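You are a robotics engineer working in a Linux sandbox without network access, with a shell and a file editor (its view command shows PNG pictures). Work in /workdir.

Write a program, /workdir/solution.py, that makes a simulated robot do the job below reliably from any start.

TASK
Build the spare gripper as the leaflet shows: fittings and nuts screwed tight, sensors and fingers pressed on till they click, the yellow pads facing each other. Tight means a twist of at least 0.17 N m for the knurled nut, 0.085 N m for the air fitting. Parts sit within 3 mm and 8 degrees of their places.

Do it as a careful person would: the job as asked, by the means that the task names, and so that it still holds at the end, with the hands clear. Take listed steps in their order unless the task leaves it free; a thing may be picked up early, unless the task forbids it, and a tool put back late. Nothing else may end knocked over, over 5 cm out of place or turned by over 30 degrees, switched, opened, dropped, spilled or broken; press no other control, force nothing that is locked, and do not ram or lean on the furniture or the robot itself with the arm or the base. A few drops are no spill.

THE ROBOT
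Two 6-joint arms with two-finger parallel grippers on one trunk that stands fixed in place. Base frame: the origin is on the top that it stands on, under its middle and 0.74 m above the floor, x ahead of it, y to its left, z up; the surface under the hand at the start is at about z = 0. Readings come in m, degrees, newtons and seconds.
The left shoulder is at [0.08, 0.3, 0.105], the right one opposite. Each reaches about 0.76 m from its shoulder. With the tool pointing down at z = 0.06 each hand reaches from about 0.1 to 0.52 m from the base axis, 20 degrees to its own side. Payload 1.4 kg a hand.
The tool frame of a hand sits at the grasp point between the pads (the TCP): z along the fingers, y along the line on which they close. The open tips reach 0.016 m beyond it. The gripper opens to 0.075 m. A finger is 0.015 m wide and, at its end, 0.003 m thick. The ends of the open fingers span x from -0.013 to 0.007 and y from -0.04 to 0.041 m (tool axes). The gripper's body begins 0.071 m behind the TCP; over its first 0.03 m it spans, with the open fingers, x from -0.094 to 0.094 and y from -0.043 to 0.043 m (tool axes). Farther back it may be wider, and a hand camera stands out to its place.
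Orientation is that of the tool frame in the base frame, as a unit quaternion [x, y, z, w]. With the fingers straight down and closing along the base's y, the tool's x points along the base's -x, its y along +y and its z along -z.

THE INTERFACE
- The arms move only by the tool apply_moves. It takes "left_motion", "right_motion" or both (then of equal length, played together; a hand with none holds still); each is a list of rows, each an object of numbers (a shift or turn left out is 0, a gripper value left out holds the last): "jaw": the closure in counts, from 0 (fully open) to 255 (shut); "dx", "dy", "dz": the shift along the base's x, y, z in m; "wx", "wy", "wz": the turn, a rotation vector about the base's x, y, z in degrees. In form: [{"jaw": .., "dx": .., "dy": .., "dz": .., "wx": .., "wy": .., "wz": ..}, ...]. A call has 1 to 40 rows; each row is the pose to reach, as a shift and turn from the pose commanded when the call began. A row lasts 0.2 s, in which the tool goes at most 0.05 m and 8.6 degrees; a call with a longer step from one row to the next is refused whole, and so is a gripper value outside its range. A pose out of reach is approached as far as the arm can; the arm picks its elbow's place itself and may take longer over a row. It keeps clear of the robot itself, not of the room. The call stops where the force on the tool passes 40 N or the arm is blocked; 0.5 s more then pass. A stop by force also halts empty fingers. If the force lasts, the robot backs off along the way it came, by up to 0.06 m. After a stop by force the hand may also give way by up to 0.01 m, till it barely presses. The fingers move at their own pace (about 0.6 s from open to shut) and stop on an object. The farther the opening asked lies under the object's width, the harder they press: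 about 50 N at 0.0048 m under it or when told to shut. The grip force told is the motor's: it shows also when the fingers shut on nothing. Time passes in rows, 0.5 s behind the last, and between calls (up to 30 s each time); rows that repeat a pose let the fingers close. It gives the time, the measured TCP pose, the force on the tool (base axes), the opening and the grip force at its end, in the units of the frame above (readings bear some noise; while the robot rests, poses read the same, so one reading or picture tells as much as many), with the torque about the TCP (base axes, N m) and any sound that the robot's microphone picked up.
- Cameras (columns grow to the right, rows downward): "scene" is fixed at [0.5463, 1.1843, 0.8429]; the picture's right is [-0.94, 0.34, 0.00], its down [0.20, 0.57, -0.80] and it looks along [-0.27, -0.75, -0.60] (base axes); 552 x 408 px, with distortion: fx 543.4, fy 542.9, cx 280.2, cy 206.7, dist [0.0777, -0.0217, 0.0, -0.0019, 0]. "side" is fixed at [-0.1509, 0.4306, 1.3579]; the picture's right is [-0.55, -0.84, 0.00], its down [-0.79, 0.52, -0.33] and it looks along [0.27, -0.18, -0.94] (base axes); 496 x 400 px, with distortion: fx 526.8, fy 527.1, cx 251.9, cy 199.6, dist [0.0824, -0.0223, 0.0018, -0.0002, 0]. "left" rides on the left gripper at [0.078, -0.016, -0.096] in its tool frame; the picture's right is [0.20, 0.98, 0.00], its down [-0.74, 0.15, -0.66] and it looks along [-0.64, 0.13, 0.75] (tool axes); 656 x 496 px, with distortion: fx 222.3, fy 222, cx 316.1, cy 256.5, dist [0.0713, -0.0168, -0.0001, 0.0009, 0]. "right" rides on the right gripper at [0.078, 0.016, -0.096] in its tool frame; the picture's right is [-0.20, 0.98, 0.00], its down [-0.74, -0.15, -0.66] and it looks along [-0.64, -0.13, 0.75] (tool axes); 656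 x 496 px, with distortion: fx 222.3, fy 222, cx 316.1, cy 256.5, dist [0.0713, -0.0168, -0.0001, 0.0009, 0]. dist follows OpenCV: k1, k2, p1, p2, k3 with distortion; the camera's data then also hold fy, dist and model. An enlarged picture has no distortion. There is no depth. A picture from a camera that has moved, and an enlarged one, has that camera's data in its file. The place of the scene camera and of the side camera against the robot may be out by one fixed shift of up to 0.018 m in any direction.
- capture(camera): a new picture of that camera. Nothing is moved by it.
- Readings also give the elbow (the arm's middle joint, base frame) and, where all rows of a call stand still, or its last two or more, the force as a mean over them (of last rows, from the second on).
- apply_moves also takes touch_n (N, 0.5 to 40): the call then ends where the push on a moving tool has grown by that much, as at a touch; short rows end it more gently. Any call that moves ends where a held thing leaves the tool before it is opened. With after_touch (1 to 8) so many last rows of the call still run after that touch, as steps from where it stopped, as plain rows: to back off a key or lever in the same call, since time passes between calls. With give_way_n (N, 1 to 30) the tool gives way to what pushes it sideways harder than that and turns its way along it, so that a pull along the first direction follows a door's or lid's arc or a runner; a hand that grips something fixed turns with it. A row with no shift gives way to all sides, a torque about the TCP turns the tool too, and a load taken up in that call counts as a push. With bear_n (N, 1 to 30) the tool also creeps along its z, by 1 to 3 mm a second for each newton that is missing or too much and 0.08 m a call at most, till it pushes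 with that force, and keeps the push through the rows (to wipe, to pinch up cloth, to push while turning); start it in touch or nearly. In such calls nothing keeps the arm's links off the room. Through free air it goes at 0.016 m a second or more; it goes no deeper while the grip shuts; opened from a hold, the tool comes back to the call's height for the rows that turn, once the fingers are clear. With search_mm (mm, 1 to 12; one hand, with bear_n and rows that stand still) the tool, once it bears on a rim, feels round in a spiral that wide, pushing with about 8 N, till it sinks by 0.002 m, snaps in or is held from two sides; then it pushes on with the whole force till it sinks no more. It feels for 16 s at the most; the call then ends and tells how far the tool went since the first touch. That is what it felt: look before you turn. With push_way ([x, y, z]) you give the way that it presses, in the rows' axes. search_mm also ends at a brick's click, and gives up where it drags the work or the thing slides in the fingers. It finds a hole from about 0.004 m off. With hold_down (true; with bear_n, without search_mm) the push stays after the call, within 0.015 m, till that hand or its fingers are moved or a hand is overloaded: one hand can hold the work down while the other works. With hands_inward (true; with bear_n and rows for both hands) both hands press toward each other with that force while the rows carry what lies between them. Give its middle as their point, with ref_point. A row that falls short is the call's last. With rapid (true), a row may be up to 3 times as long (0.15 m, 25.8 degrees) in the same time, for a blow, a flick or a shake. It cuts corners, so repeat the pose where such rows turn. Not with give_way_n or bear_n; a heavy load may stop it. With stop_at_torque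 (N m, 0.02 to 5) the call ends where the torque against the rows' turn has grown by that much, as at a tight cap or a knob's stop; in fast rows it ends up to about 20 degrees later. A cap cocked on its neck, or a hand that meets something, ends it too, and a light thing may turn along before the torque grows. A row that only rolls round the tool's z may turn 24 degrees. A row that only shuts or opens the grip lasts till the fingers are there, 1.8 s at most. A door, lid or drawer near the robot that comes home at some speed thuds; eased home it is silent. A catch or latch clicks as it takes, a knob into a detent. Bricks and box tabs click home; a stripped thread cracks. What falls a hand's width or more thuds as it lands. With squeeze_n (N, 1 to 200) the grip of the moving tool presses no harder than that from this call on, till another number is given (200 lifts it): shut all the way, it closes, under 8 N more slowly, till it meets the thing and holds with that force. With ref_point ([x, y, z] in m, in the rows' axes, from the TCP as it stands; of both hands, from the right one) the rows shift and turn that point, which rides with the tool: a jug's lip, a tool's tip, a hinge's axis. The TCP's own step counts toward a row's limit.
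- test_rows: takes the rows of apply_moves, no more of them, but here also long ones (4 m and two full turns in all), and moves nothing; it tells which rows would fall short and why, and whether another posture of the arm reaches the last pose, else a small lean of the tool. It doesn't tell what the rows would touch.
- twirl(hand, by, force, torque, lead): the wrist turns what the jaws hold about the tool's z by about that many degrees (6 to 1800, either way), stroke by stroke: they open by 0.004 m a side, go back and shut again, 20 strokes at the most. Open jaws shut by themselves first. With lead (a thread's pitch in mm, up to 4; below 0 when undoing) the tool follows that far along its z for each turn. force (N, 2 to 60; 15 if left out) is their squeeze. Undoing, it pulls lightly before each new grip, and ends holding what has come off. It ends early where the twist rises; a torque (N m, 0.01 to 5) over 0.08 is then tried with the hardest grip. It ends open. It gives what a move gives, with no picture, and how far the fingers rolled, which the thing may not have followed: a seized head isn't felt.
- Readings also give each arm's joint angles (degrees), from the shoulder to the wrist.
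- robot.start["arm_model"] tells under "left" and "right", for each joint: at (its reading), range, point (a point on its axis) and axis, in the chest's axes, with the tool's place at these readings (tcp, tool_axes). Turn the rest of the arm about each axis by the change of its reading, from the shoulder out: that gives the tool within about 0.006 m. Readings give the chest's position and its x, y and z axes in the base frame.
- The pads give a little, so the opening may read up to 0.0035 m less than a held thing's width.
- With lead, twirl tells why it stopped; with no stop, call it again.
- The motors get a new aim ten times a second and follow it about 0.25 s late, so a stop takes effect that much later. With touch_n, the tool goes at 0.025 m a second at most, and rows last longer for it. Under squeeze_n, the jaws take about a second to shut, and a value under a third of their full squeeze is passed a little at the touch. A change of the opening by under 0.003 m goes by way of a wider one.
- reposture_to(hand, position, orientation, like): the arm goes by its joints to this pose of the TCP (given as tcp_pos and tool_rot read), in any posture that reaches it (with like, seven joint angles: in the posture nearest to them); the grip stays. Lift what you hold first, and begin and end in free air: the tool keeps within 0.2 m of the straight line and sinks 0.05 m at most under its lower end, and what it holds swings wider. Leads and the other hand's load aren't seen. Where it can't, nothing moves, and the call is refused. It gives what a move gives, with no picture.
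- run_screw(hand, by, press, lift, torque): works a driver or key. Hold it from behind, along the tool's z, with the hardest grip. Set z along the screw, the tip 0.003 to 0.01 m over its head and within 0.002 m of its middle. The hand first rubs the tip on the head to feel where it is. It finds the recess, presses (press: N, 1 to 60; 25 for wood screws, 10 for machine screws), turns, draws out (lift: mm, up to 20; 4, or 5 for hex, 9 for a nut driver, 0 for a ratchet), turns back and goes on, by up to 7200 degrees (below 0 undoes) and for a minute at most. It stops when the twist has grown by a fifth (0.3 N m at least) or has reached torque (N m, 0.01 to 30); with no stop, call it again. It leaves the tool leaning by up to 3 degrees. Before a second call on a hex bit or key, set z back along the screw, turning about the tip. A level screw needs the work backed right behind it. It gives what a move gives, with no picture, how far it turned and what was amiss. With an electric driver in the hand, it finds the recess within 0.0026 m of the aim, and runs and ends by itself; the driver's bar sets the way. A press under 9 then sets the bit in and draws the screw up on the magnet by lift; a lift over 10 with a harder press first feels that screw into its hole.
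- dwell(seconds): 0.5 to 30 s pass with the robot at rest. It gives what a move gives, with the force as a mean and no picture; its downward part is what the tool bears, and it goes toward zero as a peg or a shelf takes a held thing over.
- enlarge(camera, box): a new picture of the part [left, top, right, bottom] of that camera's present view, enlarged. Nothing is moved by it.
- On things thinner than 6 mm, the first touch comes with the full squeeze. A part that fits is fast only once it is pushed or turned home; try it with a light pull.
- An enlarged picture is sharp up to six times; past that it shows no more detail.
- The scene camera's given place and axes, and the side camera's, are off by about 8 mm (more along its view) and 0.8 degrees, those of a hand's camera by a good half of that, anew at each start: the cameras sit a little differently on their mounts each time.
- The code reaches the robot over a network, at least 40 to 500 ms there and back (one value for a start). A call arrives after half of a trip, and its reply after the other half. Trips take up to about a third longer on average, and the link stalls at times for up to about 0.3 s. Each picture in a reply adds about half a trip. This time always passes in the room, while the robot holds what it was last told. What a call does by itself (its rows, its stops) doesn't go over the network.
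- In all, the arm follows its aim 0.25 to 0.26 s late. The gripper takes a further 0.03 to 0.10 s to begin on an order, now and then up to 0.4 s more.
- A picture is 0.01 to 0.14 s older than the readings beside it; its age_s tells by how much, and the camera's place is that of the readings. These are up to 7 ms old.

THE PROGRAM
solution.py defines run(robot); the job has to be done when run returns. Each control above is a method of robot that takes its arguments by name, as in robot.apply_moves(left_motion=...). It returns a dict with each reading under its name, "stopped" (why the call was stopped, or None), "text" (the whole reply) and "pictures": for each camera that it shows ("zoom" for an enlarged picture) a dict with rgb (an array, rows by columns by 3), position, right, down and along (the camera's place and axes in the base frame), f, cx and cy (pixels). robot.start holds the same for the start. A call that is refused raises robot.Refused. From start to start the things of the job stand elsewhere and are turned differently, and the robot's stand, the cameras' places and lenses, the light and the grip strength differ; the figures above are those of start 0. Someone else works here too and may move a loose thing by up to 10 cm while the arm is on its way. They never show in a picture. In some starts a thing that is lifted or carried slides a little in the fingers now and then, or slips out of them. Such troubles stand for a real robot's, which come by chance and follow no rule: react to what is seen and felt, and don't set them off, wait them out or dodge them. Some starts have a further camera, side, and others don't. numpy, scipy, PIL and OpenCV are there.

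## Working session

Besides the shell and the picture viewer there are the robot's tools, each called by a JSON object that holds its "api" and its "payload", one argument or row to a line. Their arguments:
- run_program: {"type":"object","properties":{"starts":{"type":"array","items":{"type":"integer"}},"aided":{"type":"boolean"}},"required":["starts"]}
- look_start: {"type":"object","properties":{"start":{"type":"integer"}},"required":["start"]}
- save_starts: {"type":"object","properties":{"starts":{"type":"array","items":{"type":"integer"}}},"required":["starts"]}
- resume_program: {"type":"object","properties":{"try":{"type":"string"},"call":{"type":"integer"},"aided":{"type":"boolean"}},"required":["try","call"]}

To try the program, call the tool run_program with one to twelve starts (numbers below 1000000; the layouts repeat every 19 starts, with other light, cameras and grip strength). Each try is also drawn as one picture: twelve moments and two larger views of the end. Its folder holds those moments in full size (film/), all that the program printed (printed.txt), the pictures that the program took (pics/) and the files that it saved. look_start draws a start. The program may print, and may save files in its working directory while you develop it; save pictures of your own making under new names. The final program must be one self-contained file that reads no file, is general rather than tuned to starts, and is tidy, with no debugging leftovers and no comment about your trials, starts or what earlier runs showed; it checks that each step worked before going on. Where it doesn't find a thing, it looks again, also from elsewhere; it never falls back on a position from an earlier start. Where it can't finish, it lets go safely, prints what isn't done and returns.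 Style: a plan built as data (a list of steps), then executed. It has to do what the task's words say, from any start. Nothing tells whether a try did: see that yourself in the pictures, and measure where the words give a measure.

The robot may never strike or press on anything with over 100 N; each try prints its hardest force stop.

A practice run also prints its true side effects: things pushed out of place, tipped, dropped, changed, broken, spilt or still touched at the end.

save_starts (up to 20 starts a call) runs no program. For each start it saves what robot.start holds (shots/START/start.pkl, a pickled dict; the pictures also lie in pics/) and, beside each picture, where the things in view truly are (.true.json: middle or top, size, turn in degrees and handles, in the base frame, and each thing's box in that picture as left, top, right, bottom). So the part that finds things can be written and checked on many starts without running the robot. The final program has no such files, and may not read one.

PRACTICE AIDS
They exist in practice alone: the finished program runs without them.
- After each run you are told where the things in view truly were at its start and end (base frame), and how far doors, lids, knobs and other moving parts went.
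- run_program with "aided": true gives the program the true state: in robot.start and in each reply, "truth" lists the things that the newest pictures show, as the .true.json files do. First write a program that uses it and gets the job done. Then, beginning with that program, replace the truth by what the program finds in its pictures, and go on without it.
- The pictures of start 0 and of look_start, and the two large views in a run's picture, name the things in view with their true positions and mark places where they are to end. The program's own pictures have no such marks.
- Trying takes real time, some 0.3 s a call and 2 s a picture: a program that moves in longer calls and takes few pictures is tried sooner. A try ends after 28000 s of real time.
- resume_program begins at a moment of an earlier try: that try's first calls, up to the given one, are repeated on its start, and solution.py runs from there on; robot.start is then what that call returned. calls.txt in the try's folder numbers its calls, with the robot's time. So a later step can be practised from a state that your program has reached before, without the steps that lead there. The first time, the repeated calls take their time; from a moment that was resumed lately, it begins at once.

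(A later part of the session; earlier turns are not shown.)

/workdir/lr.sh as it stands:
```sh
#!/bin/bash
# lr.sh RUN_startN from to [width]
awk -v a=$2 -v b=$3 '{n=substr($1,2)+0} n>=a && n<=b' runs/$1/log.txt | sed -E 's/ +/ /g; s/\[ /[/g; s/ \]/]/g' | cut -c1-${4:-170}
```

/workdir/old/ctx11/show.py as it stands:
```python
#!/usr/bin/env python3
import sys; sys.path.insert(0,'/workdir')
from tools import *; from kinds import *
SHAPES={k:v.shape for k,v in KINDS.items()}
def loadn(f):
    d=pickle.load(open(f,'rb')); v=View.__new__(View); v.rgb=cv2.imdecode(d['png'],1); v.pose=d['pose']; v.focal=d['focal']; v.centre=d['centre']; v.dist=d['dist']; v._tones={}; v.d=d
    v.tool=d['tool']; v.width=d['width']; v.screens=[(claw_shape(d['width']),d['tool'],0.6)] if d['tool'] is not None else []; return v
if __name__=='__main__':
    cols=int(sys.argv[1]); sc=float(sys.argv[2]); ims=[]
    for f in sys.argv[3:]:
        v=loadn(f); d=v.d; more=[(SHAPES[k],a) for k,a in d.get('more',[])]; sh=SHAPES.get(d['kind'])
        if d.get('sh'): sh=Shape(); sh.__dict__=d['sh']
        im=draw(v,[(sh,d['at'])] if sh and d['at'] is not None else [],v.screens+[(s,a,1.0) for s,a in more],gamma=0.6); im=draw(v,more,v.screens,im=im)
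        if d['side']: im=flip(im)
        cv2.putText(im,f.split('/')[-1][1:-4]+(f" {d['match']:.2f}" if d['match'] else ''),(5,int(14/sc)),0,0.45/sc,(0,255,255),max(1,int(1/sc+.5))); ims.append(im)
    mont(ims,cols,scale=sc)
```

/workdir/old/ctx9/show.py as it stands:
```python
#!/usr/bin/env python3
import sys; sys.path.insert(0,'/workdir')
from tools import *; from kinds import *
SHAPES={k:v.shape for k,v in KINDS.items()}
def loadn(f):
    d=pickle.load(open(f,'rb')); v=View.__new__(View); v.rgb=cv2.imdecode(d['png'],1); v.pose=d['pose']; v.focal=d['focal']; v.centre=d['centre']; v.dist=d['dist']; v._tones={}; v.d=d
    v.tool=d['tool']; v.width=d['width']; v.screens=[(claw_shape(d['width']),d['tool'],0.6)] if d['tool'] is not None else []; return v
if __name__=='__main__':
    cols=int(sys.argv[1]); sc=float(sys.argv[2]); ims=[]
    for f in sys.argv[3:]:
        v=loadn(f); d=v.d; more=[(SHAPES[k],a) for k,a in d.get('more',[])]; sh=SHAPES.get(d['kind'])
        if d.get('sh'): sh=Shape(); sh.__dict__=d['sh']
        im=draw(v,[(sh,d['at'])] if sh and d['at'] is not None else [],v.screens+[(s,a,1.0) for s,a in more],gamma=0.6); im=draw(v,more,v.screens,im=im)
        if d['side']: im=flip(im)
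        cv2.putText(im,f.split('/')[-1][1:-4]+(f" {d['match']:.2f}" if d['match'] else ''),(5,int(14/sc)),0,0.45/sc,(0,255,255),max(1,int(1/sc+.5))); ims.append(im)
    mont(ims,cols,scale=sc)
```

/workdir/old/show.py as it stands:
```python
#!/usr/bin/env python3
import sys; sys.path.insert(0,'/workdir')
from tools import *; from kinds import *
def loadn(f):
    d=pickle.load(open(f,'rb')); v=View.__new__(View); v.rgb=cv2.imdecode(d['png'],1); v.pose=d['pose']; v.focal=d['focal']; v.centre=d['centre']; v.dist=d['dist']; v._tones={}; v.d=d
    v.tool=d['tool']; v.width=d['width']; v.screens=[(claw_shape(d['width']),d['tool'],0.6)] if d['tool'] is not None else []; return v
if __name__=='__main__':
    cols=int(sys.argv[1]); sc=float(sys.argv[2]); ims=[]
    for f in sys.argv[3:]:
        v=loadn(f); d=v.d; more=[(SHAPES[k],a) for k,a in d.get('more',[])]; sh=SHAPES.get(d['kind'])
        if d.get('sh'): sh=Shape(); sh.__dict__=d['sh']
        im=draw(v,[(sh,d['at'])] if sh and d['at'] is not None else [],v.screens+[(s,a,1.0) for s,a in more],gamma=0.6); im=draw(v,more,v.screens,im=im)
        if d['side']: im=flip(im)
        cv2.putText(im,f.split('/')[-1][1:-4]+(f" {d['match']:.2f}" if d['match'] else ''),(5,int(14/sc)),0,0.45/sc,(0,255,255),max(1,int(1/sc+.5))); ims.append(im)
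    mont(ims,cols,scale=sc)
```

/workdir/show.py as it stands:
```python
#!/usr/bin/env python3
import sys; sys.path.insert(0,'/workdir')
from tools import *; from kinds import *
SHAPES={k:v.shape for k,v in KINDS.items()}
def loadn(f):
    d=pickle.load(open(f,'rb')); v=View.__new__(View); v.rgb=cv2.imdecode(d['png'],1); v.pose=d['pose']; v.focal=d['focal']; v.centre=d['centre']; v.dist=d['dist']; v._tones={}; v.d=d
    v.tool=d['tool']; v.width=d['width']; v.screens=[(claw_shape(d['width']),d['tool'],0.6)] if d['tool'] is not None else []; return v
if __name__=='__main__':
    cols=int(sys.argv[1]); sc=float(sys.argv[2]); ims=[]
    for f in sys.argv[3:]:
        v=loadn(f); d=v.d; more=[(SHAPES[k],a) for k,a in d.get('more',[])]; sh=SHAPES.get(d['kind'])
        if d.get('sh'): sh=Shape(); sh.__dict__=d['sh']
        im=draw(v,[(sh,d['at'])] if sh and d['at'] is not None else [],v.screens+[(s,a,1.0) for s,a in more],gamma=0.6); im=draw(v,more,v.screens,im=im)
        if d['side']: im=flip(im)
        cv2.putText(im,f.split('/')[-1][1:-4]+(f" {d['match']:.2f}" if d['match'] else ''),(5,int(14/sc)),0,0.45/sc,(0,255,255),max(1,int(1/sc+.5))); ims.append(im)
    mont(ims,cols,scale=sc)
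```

```bash
cd /workdir; export OMP_NUM_THREADS=1; ./lr.sh 036_start304 850 901 140 | grep -E "press|CHECK|try|see"; ./lr.sh 036_start304 905 915 140 | grep -E "found|inspect"; ./lr.sh 036_start307 496 500; ./lr.sh 036_start308 255 292 150 | grep -v eased; ./lr.sh 036_start309 384 385; ./lr.sh 036_start314 341 342;  ./lr.sh 036_start315 905 935 150 | grep -E "press|CHECK|try"; ./lr.sh 036_start315 998 1020 150| grep -E "travel|route"; ./show.py 3 0.55 runs/036_start304/n0869_check.pkl runs/036_start304/n0901_see.pkl runs/036_start307/n0500_see.pkl runs/036_start309/n0385_see.pkl runs/036_start314/n0342_see.pkl runs/036_start308/n026[0-9]_see.pkl
```

```text
[852 1433s] try 1 settled [0.38 0.06 -0.21] landed [0.13 -0.56 17.33] end [0.13 -0.56 17.33 -0.31 0.16 0.15] f [-1.7 1. 2.9] 
[857 1440s] try 2 settled [0.32 -0.22 -0.76] landed [1.52 -0.38 17.15] end [1.52 -0.38 17.15 -0.27 0.08 -0.19] f [-1.4 1.4 3.5] 
[864 1450s] try 3 settled [-0.39 0.21 -0.81] landed [-0.4 0.88 10.7] end [0.4 1.77 0.46 0.51 -0.29 -0.18] f [7.9 -2.3 3.] heard: snap
[869 1455s] CHECK sensor [-0.02 1.16 1.75] 0.67 TRUE [0. 0.3 0.] yaw -163 tilt 0 H [0.361, 0.182] -90.0
[869 1455s] TROUBLE the second sensor isn't seen in its place in ['mount', 'check']
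[884 1476s] CHECK sensor [-0.43 1.15 1.77] 0.65 TRUE [1. 0.3 0.] yaw -163 tilt 0 H [0.361, 0.183] -90.0
[884 1476s] TROUBLE the second sensor isn't seen in its place in ['mount', 'check']
[899 1496s] CHECK sensor [0.26 0.77 1.16] 0.69 TRUE [1. 0.3 0.] yaw -163 tilt 0 H [0.361, 0.183] -90.0
[899 1496s] CHECKPOINT 12
[901 1502s] see finger [-11.35 -0.31 -0.52 0.34 0.62 -24.45] 0.16 0.21
[901 1502s] TROUBLE the finger isn't where it was in ['mount', 'fetch', 'pick', 'see']
[911 1522s] found finger 0 [319.63 385.12 34.] 35 0.72 true [1.4 -1.1] yaw 36.0 tilt 0
[497 835s] see nut [1.54 0.53 -2.45 0.44 0.08 -0.18] 0.63 0.67
[497 835s] route right -4.6 lean 0 None
[497 835s] eased [0. 0. 0. 0. 0. 0.]
[500 838s] see nut [1.9 -6.77 0.24 0.08 0. 0.01] 0.04 0.03
[500 838s] TROUBLE the nut isn't where it was in ['mount', 'fetch', 'pick', 'see']
[255 396s] housing [0.27 0.32 -0.25 -0.05 -0.15 0.05] 0.65
[255 396s] centre [0.63 0.06 0.24] 0.69 TRUE [2.3 -0.7 0.] yaw 0 tilt 0 H [0.292, -0.209] 171.0
[258 399s] housing [-0.43 -0.08 0.17 -0.03 0.14 -0.01] 0.66
[258 399s] CHECK rack [1.36 -0.12 -0.15] 0.69 TRUE [2.3 -0.7 0.] yaw 0 tilt 0 H [0.292, -0.209] 171.0
[258 399s] CHECKPOINT 4
[258 399s] ===== second toothed jaw cpu 90
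[258 399s] travel right 3 0.6 [215.57 162.28 84.06]
[260 404s] see rack [0.74 3.7 1. 0.8 -0.46 0.01] 0.48 0.58
[260 404s] route right 10.2 lean 25 None
[262 407s] STOP right right hand out of reach, approached as far as the arm can: row 1 (row 1: the arm would meet the other arm; short by 0.003 m and 
[265 410s] STOP right right hand out of reach, approached as far as the arm can: row 1 (row 1: the arm would meet the other arm; short by 0.009 m and 
[266 410s] see rack [-0.49 -0.86 1.03 0.05 -0.52 0.3] 0.46 0.55
[267 411s] STOP right right hand out of reach, approached as far as the arm can: row 1 (row 1: the arm would meet the other arm; short by 0.011 m and 
[268 412s] STOP right right hand out of reach, approached as far as the arm can: row 1 (row 1: the arm would meet the other arm; short by 0.01 m and 0
[269 412s] STOP right right hand out of reach, approached as far as the arm can: row 1 (row 1: the arm would meet the other arm; short by 0.011 m and 
[269 412s] stuck [-2.85 -0.08 -30.7 -0.26 0.11 0.4] 2 [-0.2 -1.2 0.5]
[269 412s] TROUBLE the right hand doesn't get to its place in ['mount', 'fetch', 'pick', 'settle']
[271 415s] travel right 2 2.0 [210.02 167.15 84.06]
[273 420s] see rack [-2.4 -0.86 1.79 0.33 -0.27 -0.19] 0.6 0.66
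[273 420s] route right 15.4 lean 25 None
[276 424s] STOP right right hand out of reach, approached as far as the arm can: row 1 (row 1: the arm would meet the other arm; short by 0.004 m and 
[277 424s] see rack [-0.38 -0.82 1.43 0.38 -0.56 0.01] 0.56 0.62
[278 425s] STOP right right hand out of reach, approached as far as the arm can: row 1 (row 1: the arm would meet the other arm; short by 0.011 m and 
[279 426s] STOP right right hand out of reach, approached as far as the arm can: row 1 (row 1: the arm would meet the other arm; short by 0.011 m and 
[280 427s] STOP right right hand out of reach, approached as far as the arm can: row 1 (row 1: the arm would meet the other arm; short by 0.011 m and 
[280 427s] stuck [1.43 -0.89 -24.83 -0.24 -0.06 -0.08] 2 [-0.3 -0.5 -0.7]
[280 427s] TROUBLE the right hand doesn't get to its place in ['mount', 'fetch', 'pick', 'settle']
[282 429s] travel right 2 1.8 [225. -320. 165.]
[283 435s] travel left 1 17.3 [213.48 168.99 85.]
[285 437s] see rack [-0.72 -2.67 -0.68 0.5 -0.12 -0.25] 0.49 0.63
[285 437s] route left 22.9 lean 0 [190. 60. 0.]
[288 441s] see rack [-0.08 0.4 0.02 0.19 0.04 0.02] 0.56 0.61
[288 441s] at grasp [-0.82 0.5 0.05 -0.18 0.11 -0.11] true [0.4 1.6] yaw 32.0 tilt 0
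[289 442s] gripped p [212.83 167.18 39.98] lag [-0. 0.9 -0.] f [1.1 0.3 0.1] tq [0.01 0.06 0.01] w 8.2 g 54 
[292 444s] held 0.54 news [-2.68 0.88 3.9 -3.25 1.12 -0.3] surprise 18.9 taken [-0.94 0.19 0.63 -1.74 0.41 -0.08]
[292 444s] travel left 1 6.1 [171.8 79.7 65.37]
[385 613s] see dowel [2.1 2.84 -1.28 0.18 0.07 0.01] 0.23 0.43
[385 613s] TROUBLE the dowel isn't where it was in ['mount', 'fetch', 'pick', 'see']
[342 591s] see dowel [-2.04 -0.45 -2.63 -1.05 0.36 0.09] 0.33 0.49
[342 591s] TROUBLE the dowel isn't where it was in ['mount', 'fetch', 'pick', 'see']
[914 1204s] try 0 settled [-0.15 0.02 1.33] landed [0.39 -0.21 15.68] end [-0.66 0.78 -1.42 0.39 -0.18 -0.02] f [0.1 2. 0.] 
[915 1207s] press 8 [-0.1 -2.1 5.7] 
[916 1209s] press 12 [0.3 2.7 11.5] 
[917 1211s] press 16 [0. 0.5 13.] 
[918 1213s] press 22 [-0.7 1.5 19.4] 
[918 1213s] TROUBLE the second sensor didn't click in ['mount', 'press']
[1005 1317s] travel left 30 -17.2 [182.78 221.64 67.42]
[1005 1317s] TROUBLE there is no clear way for the left arm in ['mount', 'fetch', 'set_down', 'approach', 'travel']
[1007 1320s] travel left 3 2.0 [167.12 221.87 67.42]
[1015 1331s] travel left 1 2.0 [166.66 220.54 104.06]
[1017 1334s] route left 47.7 lean 25 [145.12 59.95 0.]
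```

View /workdir/v/a.png

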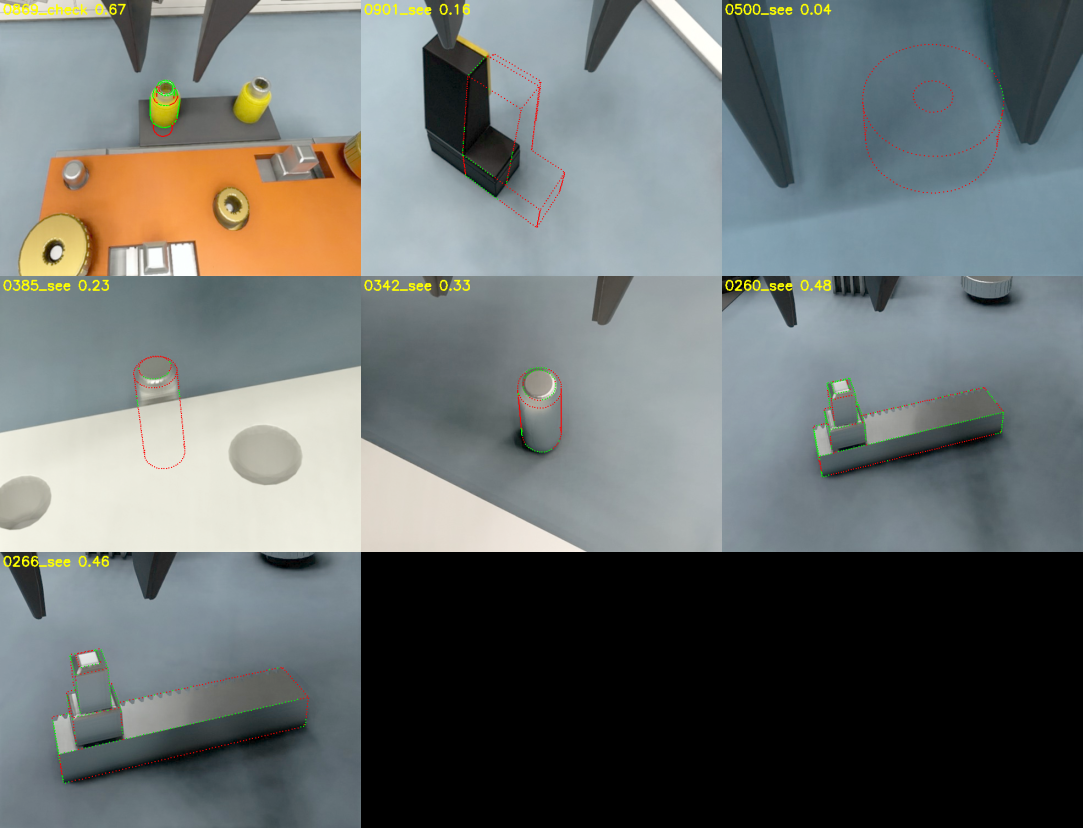

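```bash
cd /workdir && wc -l $(cat modules.txt) main.py && cat main.py && cat fin.py
```

```text
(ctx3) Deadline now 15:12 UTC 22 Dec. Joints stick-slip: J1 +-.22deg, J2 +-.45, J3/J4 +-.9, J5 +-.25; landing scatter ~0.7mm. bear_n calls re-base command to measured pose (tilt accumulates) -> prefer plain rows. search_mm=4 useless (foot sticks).
Fitting in 009 was just on the rim (1.5-2mm off: vision bias along line of sight from model scale). TOP=38.
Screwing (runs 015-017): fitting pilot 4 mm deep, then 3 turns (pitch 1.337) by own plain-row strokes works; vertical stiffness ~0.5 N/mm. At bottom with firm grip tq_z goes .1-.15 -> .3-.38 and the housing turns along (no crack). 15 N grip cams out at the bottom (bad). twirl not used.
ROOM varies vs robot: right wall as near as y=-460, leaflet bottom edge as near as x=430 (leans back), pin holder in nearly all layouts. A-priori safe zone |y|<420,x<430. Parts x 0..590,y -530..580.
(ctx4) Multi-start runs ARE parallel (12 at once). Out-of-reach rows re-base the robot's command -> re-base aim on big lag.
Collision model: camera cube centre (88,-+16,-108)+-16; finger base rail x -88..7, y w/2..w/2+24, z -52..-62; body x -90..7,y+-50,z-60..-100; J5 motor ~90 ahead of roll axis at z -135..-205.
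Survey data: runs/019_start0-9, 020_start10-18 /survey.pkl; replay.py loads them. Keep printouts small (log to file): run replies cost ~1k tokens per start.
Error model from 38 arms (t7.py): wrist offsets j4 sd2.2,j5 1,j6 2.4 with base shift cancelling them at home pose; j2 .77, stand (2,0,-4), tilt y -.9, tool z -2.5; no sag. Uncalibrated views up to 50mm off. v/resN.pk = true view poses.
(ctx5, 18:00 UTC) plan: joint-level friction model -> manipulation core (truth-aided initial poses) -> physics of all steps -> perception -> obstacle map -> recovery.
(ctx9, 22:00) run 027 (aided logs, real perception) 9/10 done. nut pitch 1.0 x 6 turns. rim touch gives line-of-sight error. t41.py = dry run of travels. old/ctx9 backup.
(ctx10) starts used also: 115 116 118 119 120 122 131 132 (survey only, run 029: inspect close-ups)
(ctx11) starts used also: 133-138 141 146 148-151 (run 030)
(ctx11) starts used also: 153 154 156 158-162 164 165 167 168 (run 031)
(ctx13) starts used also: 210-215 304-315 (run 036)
    73 geo.py
   263 vis.py
   103 shapes.py
   227 sight.py
   191 kinds.py
    77 arm.py
   225 hand.py
   191 room.py
   193 find.py
   129 route.py
    47 plan.py
   440 work.py
    14 main.py
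  2173 total
from work import *


def run(robot):
    builder, steps = Builder(robot), list(PLAN)
    try:
        builder.finder.survey()
        while steps:
            builder.carry_out(steps[0])
            steps.pop(0)
    except Hopeless as trouble:
        print(f"Giving up: {trouble}.")
    builder.withdraw()
    print("Not done: " + ", ".join(step.name for step in steps) if steps else "The gripper is built.")
#!/usr/bin/env python3
# builds the final solution.py from the modules, without the logging
import ast,re,builtins
mods=open('/workdir/modules.txt').read().split()+['main.py']
TITLES={'vis.py':'Pictures, shapes and the fitting of edges','shapes.py':'The shapes of the parts and of the robot','sight.py':'Colours and sightings',
 'kinds.py':'Parts and calibration','arm.py':'Kinematics','hand.py':'One arm with its camera','room.py':'Obstacles and ways','find.py':'Finding the parts',
 'route.py':'Choosing hands and grasps','plan.py':'The plan, in the order of the leaflet','work.py':'Carrying out the plan'}
HEAD='''"""Builds the spare gripper as its leaflet shows.

The hand cameras find the parts by colour and edges, and calibrate the soft arms on the way. Each step of PLAN picks a
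part, brings it over its site, lowers it while one picture shows both part and housing, screws or presses it home and
checks it. After any trouble the step starts over from where things are. Lengths are in mm, angles in degrees.
"""
'''
def logs(n):
    if isinstance(n,ast.Expr) and isinstance(n.value,ast.Call) and getattr(n.value.func,'id','') in ('say','note','state'): return True
    return isinstance(n,(ast.If,ast.For)) and not n.orelse and all(map(logs,n.body))
src=HEAD
for f in mods:
    t=open('/workdir/'+f).read(); lines=t.split('\n'); drop=set()
    for n in ast.walk(ast.parse(t)):
        if isinstance(n,ast.stmt) and logs(n): drop|=set(range(n.lineno-1,n.end_lineno))
    t='\n'.join(l for i,l in enumerate(lines) if i not in drop and not l.endswith('# debug'))
    t=re.sub(r'^from (%s) import \*\n'%'|'.join(m[:-3] for m in mods),'',t,flags=re.M).strip('\n')
    gapl='\n\n\n' if re.match('class|def|@',t) else '\n\n'
    src+=(f'# {"-"*4} {TITLES[f]} '.ljust(120,'-')+gapl if f in TITLES else '')+t+'\n\n\n'
src=src.rstrip('\n')+'\n'; tree=ast.parse(src); open('/workdir/solution.py','w').write(src); open('/workdir/final.py','w').write(src)
loads={n.id for n in ast.walk(tree) if isinstance(n,ast.Name) and isinstance(n.ctx,ast.Load)}; attrs={n.attr for n in ast.walk(tree) if isinstance(n,ast.Attribute) and isinstance(n.ctx,ast.Load)}
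defs=set(dir(builtins))
for n in ast.walk(tree):
    if isinstance(n,(ast.FunctionDef,ast.ClassDef)):
        defs.add(n.name)
        if n.name not in loads|attrs and not n.name.startswith('__') and n.name!='run': print('unused def',n.name)
    if isinstance(n,ast.alias):
        defs.add(n.asname or n.name)
        if (n.asname or n.name) not in loads: print('unused import',n.name)
    if isinstance(n,ast.arg): defs.add(n.arg)
    if isinstance(n,ast.ExceptHandler): defs.add(n.name)
    if isinstance(n,ast.Name) and isinstance(n.ctx,ast.Store): defs.add(n.id)
    if isinstance(n,ast.Attribute) and isinstance(n.ctx,ast.Store) and n.attr not in attrs: print('unused attr',n.attr,n.lineno)
    if isinstance(n,ast.FunctionDef):
        L={m.id for m in ast.walk(n) if isinstance(m,ast.Name) and isinstance(m.ctx,ast.Load)}
        for m in ast.walk(n):
            v=m.id if isinstance(m,ast.Name) and isinstance(m.ctx,ast.Store) else m.arg if isinstance(m,ast.arg) else None
            if v and v not in L and v not in('_','self'): print('unused',v,'in',n.name)
print('undefined',loads-defs); print(len(src.split('\n')),'lines; long:',[i+1 for i,l in enumerate(src.split('\n')) if len(l)>130])
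```

```bash
cd /workdir && cat work.py
```

```text
from plan import *

RESTING = (4, 4, 1.5, 0.5, 0.5, 10)  # how far a resting part's pose may be off, in mm and degrees


class Hold:
    """A part in a hand, with its pose in the tool's frame."""

    def __init__(self, hand, part, at):
        """Shuts the fingers on a part that is at a pose."""
        self.hand, self.part, self.grip = hand, part, GRIPS[part.kind.name]
        self.grasp = inv(hand.tool) @ at
        self.grasp[1, 3] -= carry(self.grasp, self.grip.point)[1]
        up = hand.tool[2, :3]
        self.prior, self.doubt = self.grasp, np.diag([0.3, 0.3, 0.3, 0.8, 1.0, 1.5]) ** 2
        self.doubt[:3, :3] += 2.0 ** 2 * np.outer(np.cross(Y, up), np.cross(Y, up)) + 0.5 ** 2 * np.outer(up, up)
        opening = hand.width
        hand.grip(0)
        if hand.width < 3 or abs(hand.width + 1 - self.grip.width) > (4.5 if at[2, 2] > 0.9 else 8):
            state(hand, "missed")
            hand.grip(opening)
            raise Lost(part)
        hand.hold = self

    @property
    def at(self):
        return self.hand.tool @ self.grasp

    @property
    def balls(self):
        points = np.r_[self.part.shape.corners()[::2], self.part.shape.points[::12]]
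        return np.c_[carry(self.grasp, points), np.zeros(len(points))]

    def tool_for(self, at):
        return at @ inv(self.grasp)

    def look(self):
        self.measure(self.hand.look(carry(self.at, self.part.kind.middle), 2.2 * self.part.kind.reach), 6)

    def measure(self, view, span=3):
        """Finds the part between the fingers; what the pick told about it counts unless the part has slid since."""
        kind = self.part.kind
        sighting = seek(view, kind.shape, view.tool @ self.grasp, (2, 2, 2, 3, 3, 8), span, by="match")
        note("held", view, kind.shape, sighting.at, sighting.match)
        seen, axes = inv(view.tool) @ sighting.at, np.kron(np.eye(2), view.tool[:3, :3].T)
        ray = seen[:3, 3] - self.hand.mount()[:3, 3]
        noise = 9 * axes @ sighting.noise @ axes.T + np.diag([0.1, 0.1, 0.1, 0.3, 0.3, 0.3]) ** 2
        noise[:3, :3] += np.outer(ray, ray) * (0.2 / kind.reach) ** 2
        news = gap(seen @ kind.spin(seen, self.prior), self.prior)
        surprise = news @ np.linalg.solve(self.doubt + noise, news)
        if sighting.match > 0.35:
            slid = np.diag([4, 0.3, 4, 1, 8, 2]) ** 2
            doubt = self.doubt + slid * (surprise > 30)
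            self.grasp = nudge(self.prior, doubt @ np.linalg.solve(doubt + noise, news))
        say("held", round(sighting.match, 2), "news", news, "surprise", round(surprise, 1), "taken", gap(self.grasp, self.prior))


def misplacement(view, kind, step, housing, before):
    """How far a part is seen from its site, but for what the line of sight leaves open, and how well its edges match."""
    sighting = seek(view, kind.shape, housing @ step.site, (1.5, 1.5, 2, 0.7, 0.7, 6), 4, [(before, housing, -0.6)],
                    (-20, 0, 20) if kind.period == 60 else (0,), "match")
    note("check", view, kind.shape, sighting.at, sighting.match)
    offset = gap(inv(housing) @ sighting.at, step.site)[:3]
    ray = unit(carry(inv(housing), view.pose[:3, 3]) - step.site[:3, 3])
    weights = np.array([0.3 if step.slides else 1.0, 1.0, 0.6]) ** 2
    return offset - ray * (weights @ (offset * ray)) / (weights @ ray ** 2 + 0.05), sighting.match


class Seat:
    """The present step's part from the moment that it is in the housing."""

    def __init__(self, part, step, housing, grasp):
        self.part, self.grasp, self.height, self.before = part, grasp, step.rest, housing.kind
        self.turned, self.fast, self.doubts = 0.0, False, 0
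        shape = Shape().join(housing.shape, pose())
        shape.join(part.shape, step.site, edges=part.kind.period != 60 and not step.slides, walls=not step.slides)
        housing.kind = Kind("housing", 1, shape, "grey", 360, [TOP])


class Builder:
    """Carries out the steps of the plan."""

    def __init__(self, robot):
        self.room = Room(robot)
        self.finder = Finder(self.room)
        self.seat = None

    def see(self, hand, part, span, spins=(0,)):
        """Looks at a resting part from close by and corrects its pose."""
        view = hand.look(part.middle, 1.6 * part.kind.reach + 3 * span)
        sighting = seek(view, part.shape, part.at, RESTING, span, neighbours(part.kind, part.at, self.room.parts), spins)
        note("see", view, part.shape, sighting.at, sighting.match)
        say("see", part.kind.name, gap(sighting.at, part.at), round(sighting.match, 2), round(sighting.worth, 2))
        if sighting.match + 0.3 * sighting.worth < 0.48:
            raise Lost(part)
        part.put(pose(part.at[:3, 3], sighting.at[:3, :3]), part.stance, (5, 5, 20))
        part.learn(sighting, np.inf)

    def see_housing(self, hand, guess, site, span, size=160, stir=1.5):
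        """The housing's pose as this hand's camera sees it now, and the view; stir is how far it may have been pushed."""
        housing = self.room.housing
        view = hand.look(carry(guess, 0.7 * site[:3, 3] * (1, 1, 0)), size)
        screens = [(hand.hold.part.shape, hand.hold.at, 1.5)] if hand.hold else []
        sighting = seek(view, housing.shape, guess, (3, 3, 3, 1, 1, 3), span, screens, by="match")
        if sighting.match < 0.5:
            sighting = seek(view, housing.shape, guess, (3, 3, 3, 1, 1, 3), 14, screens, (0, -6, 6, -12, 12), "match")
        note("housing", view, housing.shape, sighting.at, sighting.match)
        say("housing", gap(sighting.at, guess), round(sighting.match, 2))
        if sighting.match < 0.35:
            raise Lost(housing)
        self.room.calibration.loosen(housing.slot, stir)
        housing.learn(sighting, np.inf)
        return view.pose @ sighting.relative, view

    def pick(self, part, step):
        """Takes up a part; gives the hold and the route that it was taken for."""
        room, grip = self.room, GRIPS[part.kind.name]
        route = plan_route(room, part, step)
        for left in (2, 1, 0):
            hand, grasp = route.hand, part.at @ route.grasp
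            room.approach(hand, grasp, grip.hover + 17, grip.opening)
            self.see(hand, part, 14, part.kind.spins(part.stance))
            route = plan_route(room, part, step) if left else route
            if route.hand is hand and near(part.at @ route.grasp, grasp, 16, 16):
                break
        say("route", hand.side, round(route.cost, 1), "lean", round(np.degrees(np.arccos(-route.grasp[2, 2]))), route.stance and route.goal[:3, 3])
        grasp = inv(part.at) @ eased(room, hand, part, route.grasp)
        say("eased", gap(grasp, route.grasp))
        hand.line(hand.lifted(part.at @ grasp, grip.hover))
        hand.settle(hand.lifted(part.at @ grasp, grip.hover), 2.0, 3)
        hand.line(part.at @ grasp, pace=12)
        self.see(hand, part, 5)
        error = hand.settle(part.at @ grasp, 1.2)
        say("at grasp", error, true_gap(part))
        if error[2] < -4:
            raise Blocked(f"the fingers don't get down to the {part.kind.name}")
        hold = Hold(hand, part, part.at)
        state(hand, "gripped")
        room.parts.remove(part)
        hand.shift(Z * 10, pace=8)
        hand.line(hand.lifted(hand.tool, 22))
        hold.look()
        return hold, route

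    def set_down(self, hold, goal, stance):
        hand, part = hold.hand, hold.part
        self.room.approach(hand, hold.tool_for(goal), 25)
        hold.look()
        hand.line(pose(Z * 5) @ hold.tool_for(goal))
        hand.settle(pose(Z * 4) @ hold.tool_for(goal), 1.5, 3, tilt=1.0)
        hand.shift(-Z * 10, pace=3, rest=1)
        say("set down", gap(hold.at, goal))
        part.put(hold.at @ part.kind.spin(hold.at, goal), stance, (3, 3, 10))
        self.room.parts.append(part)
        self.let_go(hold, hold.grip.opening)

    def put_aside(self, hold):
        """Sets a held part down on the nearest free spot."""
        hand = hold.hand
        options = [(at @ hold.part.kind.spin(at, hold.at), stance) for at, stance in free_rests(self.room, hold.part)]
        tools = np.array([hold.tool_for(at) for at, _ in options])
        hand.hold = None
        clear, height = self.room.clearance(hand, tools, hold.grip.opening)
        hand.hold = hold
        costs = (np.linalg.norm(tools[:, :3, 3] - hand.tool[:3, 3], axis=1) + 20 * (12 - np.nan_to_num(clear)).clip(0)
                 + 1000 * (hand.margin(tools) < 3) + 1000 * (height < -1) + 10 * self.room.aversion(hand, tools))
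        self.set_down(hold, *options[costs.argmin()])

    def release(self, hand, opening):
        """Eases the push on a held part and opens the fingers."""
        if hand.hold:
            hand.line(pose(-Z) @ hand.tool)
            hand.grip(opening)

    def let_go(self, hold, opening):
        hand = hold.hand
        self.release(hand, opening)
        hand.shift(Z * 14, pace=8)
        hand.line(hand.lifted(hand.tool, hold.grip.hover))

    def fetch(self, step):
        """Brings a part into its site, by way of the table where one carry can't do it."""
        room = self.room
        self.finder.require(step.kind)
        part = min(room.all(step.kind), key=lambda part: best_route(room, part, step).cost - 100 * min(part.worth, 0.58))
        for _ in range(5):
            hold, route = self.pick(part, step)
            if route.stance is None:
                break
            self.set_down(hold, route.goal, route.stance)
        else:
            raise Trouble(f"the {step.name} can't be brought to the housing")
        hand, entry = hold.hand, pose(Z * step.entry) @ route.goal
        room.approach(hand, hold.tool_for(room.housing.at @ entry), 22)
        housing = self.align(hold, room.housing.at, step, 12)
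        hand.line(hand.lifted(hold.tool_for(housing @ entry), 9))
        housing = self.lower(hold, step, route.goal, housing, step.entry)
        self.seat = Seat(part, step, room.housing, route.grasp)
        return hold, housing

    def align(self, hold, housing, step, span=3):
        """Sees the held part and the housing in one picture; gives the housing's pose."""
        housing, view = self.see_housing(hold.hand, housing, step.site, span, max(140, 2 * hold.part.kind.reach))
        hold.measure(view)
        return housing

    def range_error(self, hold, housing, step, height):
        """A picture tells little of distances along the line of sight; a part that rests at a known height does.

        Gives the housing's pose as it is seen, and the shift that it needs.
        """
        housing = self.align(hold, housing, step)
        ray = hold.at[:3, 3] - (hold.hand.tool @ hold.hand.mount())[:3, 3]
        excess = gap(inv(housing) @ hold.at, step.site)[2] - height
        say("range", step.kind, round(excess, 2), gap(inv(housing) @ hold.at, step.site)[:3])
        return housing, ray / ray[2] * np.clip(excess, -4.5, 4.5)

    def lower(self, hold, step, site, housing, level):
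        """Lowers a part from a level above its site till it sits, or till its thread or catch begins."""
        hand, point, lead = hold.hand, hold.grasp[:3, 3], np.zeros(3)
        tilt = 0.5 if hold.part.kind.reach < 30 else 0.8 if hold.part.kind.reach < 60 else 1.3
        hand.heard, sits = "", step.rest + min(2.5, (step.entry - step.rest) / 2 - 0.3)
        ahead = unit((hold.at[:3, 3] - (hand.tool @ hand.mount())[:3, 3]) * (1, 1, 0))

        def above(height, aside=np.zeros(3)):
            return hold.tool_for(pose(lead + aside + Z * height) @ housing @ site)

        def offset():
            return gap(inv(pose(lead) @ housing) @ hold.at, site)

        for attempt in range(14):
            if attempt % 5 == 0 and level > step.entry - 3.5 and hold.part.kind.period < 90:
                beside = above(step.entry + 3, 5 * unit(hand.tool[:3, 1] * (1, 1, 0)))
                hand.line(beside, pace=8)
                hand.settle(beside, 1.2, 3, point, tilt)
                hand.dip(10)
                housing, lead = self.range_error(hold, housing, step, step.entry)
                level, lead = step.entry, lead + 0.5 * ahead
                hand.dip(-8, pace=4)
            hand.line(above(level + 3), pace=5)
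            hand.settle(above(level + 3), 1.0, 3, point, tilt)
            housing = self.align(hold, housing, step)
            spiral = 0.55 * np.cos(2.4 * attempt) * ahead + 0.35 * np.sin(2.4 * attempt) * np.cross(Z, ahead)
            aside = spiral * attempt ** 0.5 * (attempt > 1)
            error = hand.settle(hand.dipped(above(level, aside), -2), 0.6, 6, point, tilt)
            hand.dip(min(level - step.rest + 7, 11) - error[2])
            landed = offset()  # debug
            if sits < offset()[2] < level - 2:
                hand.line(above(step.rest - 5), pace=3, rest=1)
            say("try", attempt, "settled", error[:3], "landed", landed[:3], "end", offset(), "f", hand.force, hand.heard)
            if offset()[2] < sits or "snap" in hand.heard:
                return pose(lead) @ housing
            level = offset()[2]
        raise Trouble(f"the {step.name} doesn't go in")

    def regrip(self, step):
        """Takes hold again of the part in the housing; gives the hold and the housing's pose."""
        room, grip, seat = self.room, GRIPS[step.kind], self.seat
        costs = site_costs(room, step)
        side, lean, yaw = np.unravel_index(costs.argmin(), costs.shape)
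        hand, site, seat.grasp = room.hands[side], pose(Z * seat.height) @ step.site, grip.tools[lean, yaw]
        room.approach(hand, room.housing.at @ site @ seat.grasp, grip.hover + 17, grip.width + step.play)
        housing = room.housing.at
        for rise in (grip.hover, 0):
            housing, _ = self.see_housing(hand, housing, site, 10)
            hand.line(hand.lifted(housing @ site @ seat.grasp, rise), pace=10)
            hand.settle(hand.lifted(housing @ site @ seat.grasp, rise), 1.0, 3)
        try:
            hold = Hold(hand, seat.part, housing @ site)
        except Lost:
            self.seat, room.housing.kind = None, seat.before
            raise Dropped(seat.part, hand.tool[:3, 3]) from None
        if not (step.thread or seat.fast):
            housing = self.lower(hold, step, step.site, housing, seat.height)
        return hold, housing

    def press(self, hold, step):
        hand = hold.hand
        for force in (8, 12, 16, 22):
            if "snap" in hand.heard:
                break
            hand.play([hand.aim] * 8, bear_n=force, push_way=[0, 0, -1])
            say("press", force, hand.force, hand.heard)
        if "snap" not in hand.heard:
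            raise Trouble(f"the {step.name} didn't click")
        self.seat.height, self.seat.fast = 0.0, True

    def centre(self, hold, step, housing):
        """Slides a seated part to its place along the housing, looking at it with the fingers open."""
        hand, slack, last = hold.hand, 0.3, np.inf
        for left in range(4, -1, -1):
            self.release(hand, hold.grip.width + step.play)
            housing, offset, match = self.judge(hand, step, housing)
            say("centre", offset, round(match, 2), truth_of(step))
            if abs(offset[0]) < 0.9 or match < 0.33 or not left:
                return housing
            slack, last = slack + 0.6 * (abs(offset[0] - last) < 0.6), offset[0]
            hold = Hold(hand, hold.part, housing @ pose(X * offset[0]) @ step.site)
            off = gap(inv(housing) @ hold.at, step.site)[0]
            hand.settle(pose(-(off + np.clip(off, -slack, slack)) * housing[:3, 0]) @ hand.tool, 0.7, 3, tilt=0.2)

    def screw(self, hold, step, housing):
        """Turns a part in, stroke by stroke, till the twist has risen at the end of the thread."""
        hand, thread, seat = hold.hand, step.thread, self.seat
        full, halted = 360 * thread.length / thread.pitch, False
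        for _ in range(60):
            start, centre, heading = hand.tool, hold.at[:3, 3], yaw_of(housing)
            forth = min(self.stroke_room(hold, step, housing)[1], max(full + 60 - seat.turned, 40))
            self.spin(hand, start, centre, -forth, 12, 5.0, stop_at_torque=1.4 * thread.twist)
            done = wrap(-angles(hand.tool @ inv(start))[2] - 90) + 90
            seat.turned += done
            seat.height = max(thread.length - seat.turned / 360 * thread.pitch, 0.0)
            say("stroke", round(forth), round(seat.turned), gap(inv(housing) @ hold.at, step.site)[:3], hand.force, hand.torque[2], bool(hand.stopped), hand.heard, truth_of(step))
            if hand.stopped and (abs(seat.turned - full) < 60 or halted and done < 35):
                break
            halted = bool(hand.stopped)
            hand.grip(hold.grip.width + step.play)
            housing, _ = self.see_housing(hand, housing, step.site, 5, stir=3.0)
            if wrap(heading - yaw_of(housing)) > 6 and seat.turned > full - 60:
                break
            if seat.turned > full + 720:
                raise Trouble(f"the {step.name} turns without getting tight")
            hold, housing = self.turn_back(hold, step, housing)
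        else:
            raise Trouble(f"there is no room to turn the {step.name}")
        seat.height, seat.fast = 0.0, True
        return housing

    def on_axis(self, hold, step, housing, turn_by=0):
        """The pose of the seated part and the tool's pose on it, both turned as the hand is and by so much more."""
        site, grasp = housing @ pose(Z * self.seat.height) @ step.site, self.seat.grasp
        at = site @ flat(0, 0, 0, yaw_of(inv(site) @ hold.hand.tool @ inv(grasp)) + turn_by)
        return at, at @ grasp

    def turn_back(self, hold, step, housing):
        """Turns the open hand back round a screw and takes hold again, of a hexagon by its flats."""
        hand, back = hold.hand, self.stroke_room(hold, step, housing)[0]
        back = back // 60 * 60 if hold.part.kind.period and back > 60 else back
        at, tool = self.on_axis(hold, step, housing)
        self.spin(hand, tool, at[:3, 3], back, 15)
        housing, _ = self.see_housing(hand, housing, step.site, 5, stir=0.2)
        at, tool = self.on_axis(hold, step, housing)
        hand.settle(tool, 0.8, 3)
        return Hold(hand, hold.part, at), housing

    def stroke_room(self, hold, step, housing):
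        """How far the hand can turn round a seated part: against the clock and with it."""
        hand = hold.hand
        tools = np.array([self.on_axis(hold, step, housing, angle)[1] for angle in np.arange(-180, 181, 5)])
        held, hand.hold = hand.hold, None
        clear = self.room.clearance(hand, tools, hold.grip.width + step.play)[0]
        hand.hold = held
        for least in (0.5, -0.7, -2):
            free = (hand.margin(tools) > 3) & (clear > least)
            free[34:39] = True
            ways = [5 * int(np.cumprod(way).sum()) for way in (free[37:], free[35::-1])]
            if sum(ways) >= 70:
                break
        return ways

    def spin(self, hand, start, centre, by, pace, sink=0.0, **options):
        """Turns the tool from a pose about an upright axis; on the way it is aimed lower by sink."""
        count = int(abs(by) / pace + 0.999) or 1
        turns = [flat(*centre, by * (i + 1) / count) @ pose(-centre) @ start for i in range(count)]
        tools = [pose(-Z * sink) @ tool for tool in turns] + [pose(-Z * sink / 4) @ turns[-1]]
        hand.play([hand.reading(tool) for tool in tools], rapid=True, **options)
        self.room.calibration.loosen(hand.share[:6], 0.08)

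    def judge(self, hand, step, housing):
        """The housing's pose, how far the seated part is from its site and how well it is seen."""
        kind = self.seat.part.kind
        housing, view = self.see_housing(hand, housing, step.site, 8, max(160, 2.2 * kind.reach), 3.0)
        return housing, *misplacement(view, kind, step, housing, self.seat.before.shape)

    def check(self, hand, step, housing):
        """Sees whether the part sits in its site; one that the fingers have felt there twice over passes."""
        seat = self.seat
        _, offset, match = self.judge(hand, step, housing)
        say("CHECK", step.kind, offset, round(match, 2), truth_of(step))
        if (match < 0.33 or np.linalg.norm(offset) > 1.9) and seat.doubts < 2:
            seat.doubts += 1
            seat.height = 0.0 if seat.fast or match < 0.33 else np.clip(2 * offset[2], 0, 5)
            raise Trouble(f"the {step.name} isn't seen in its place")

    def mount(self, step):
        """Brings a part to its site and fastens it there."""
        self.finder.require("housing")
        for hand in self.room.hands:
            if hand.hold:
                self.put_aside(hand.hold)
        hold, housing = self.regrip(step) if self.seat else self.fetch(step)
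        if step.thread:
            housing = self.screw(hold, step, housing)
        if step.click and not self.seat.fast:
            self.press(hold, step)
        if step.slides:
            housing = self.centre(hold, step, housing)
        self.let_go(hold, hold.grip.width + step.play)
        self.check(hold.hand, step, housing)

    def back_off(self):
        """Takes the hands up and away from whatever they were working on."""
        for hand in self.room.hands:
            if hand.hold and self.seat:
                self.let_go(hand.hold, hand.hold.grip.width + 9)
            elif hand.tool[2, 3] < 130:
                hand.allow(1.0)
                hand.shift(Z * 14, pace=8)
                hand.line(hand.lifted(hand.tool, 25), pace=12)

    def carry_out(self, step):
        """Does one step, starting over from where things are after any trouble."""
        self.seat = None
        for attempt in range(12):
            try:
                if attempt:
                    self.back_off()
                return self.mount(step)
            except Hopeless:
                raise
            except Trouble as trouble:
                print(f"{step.name}: {trouble}")
                say("TROUBLE", trouble, "in", [f.name for f in traceback.extract_tb(trouble.__traceback__)][1:])
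                if isinstance(trouble, (Lost, Dropped)) and not (self.seat and trouble.part is self.seat.part):
                    self.finder.forget(trouble.part, trouble.place)
                if self.room.intent:
                    self.room.shunned.append((*self.room.intent, 80 if isinstance(trouble, Blocked) else 15))
                    self.room.intent = None
        raise Hopeless(f"the {step.name} went wrong too often")

    def withdraw(self):
        """Lets go safely of whatever is still held and takes both hands clear."""
        with suppress(Trouble):
            self.back_off()
        for hand in self.room.hands:
            with suppress(Trouble):
                if hand.hold:
                    self.put_aside(hand.hold)
            with suppress(Trouble):
                self.room.park(hand)
```

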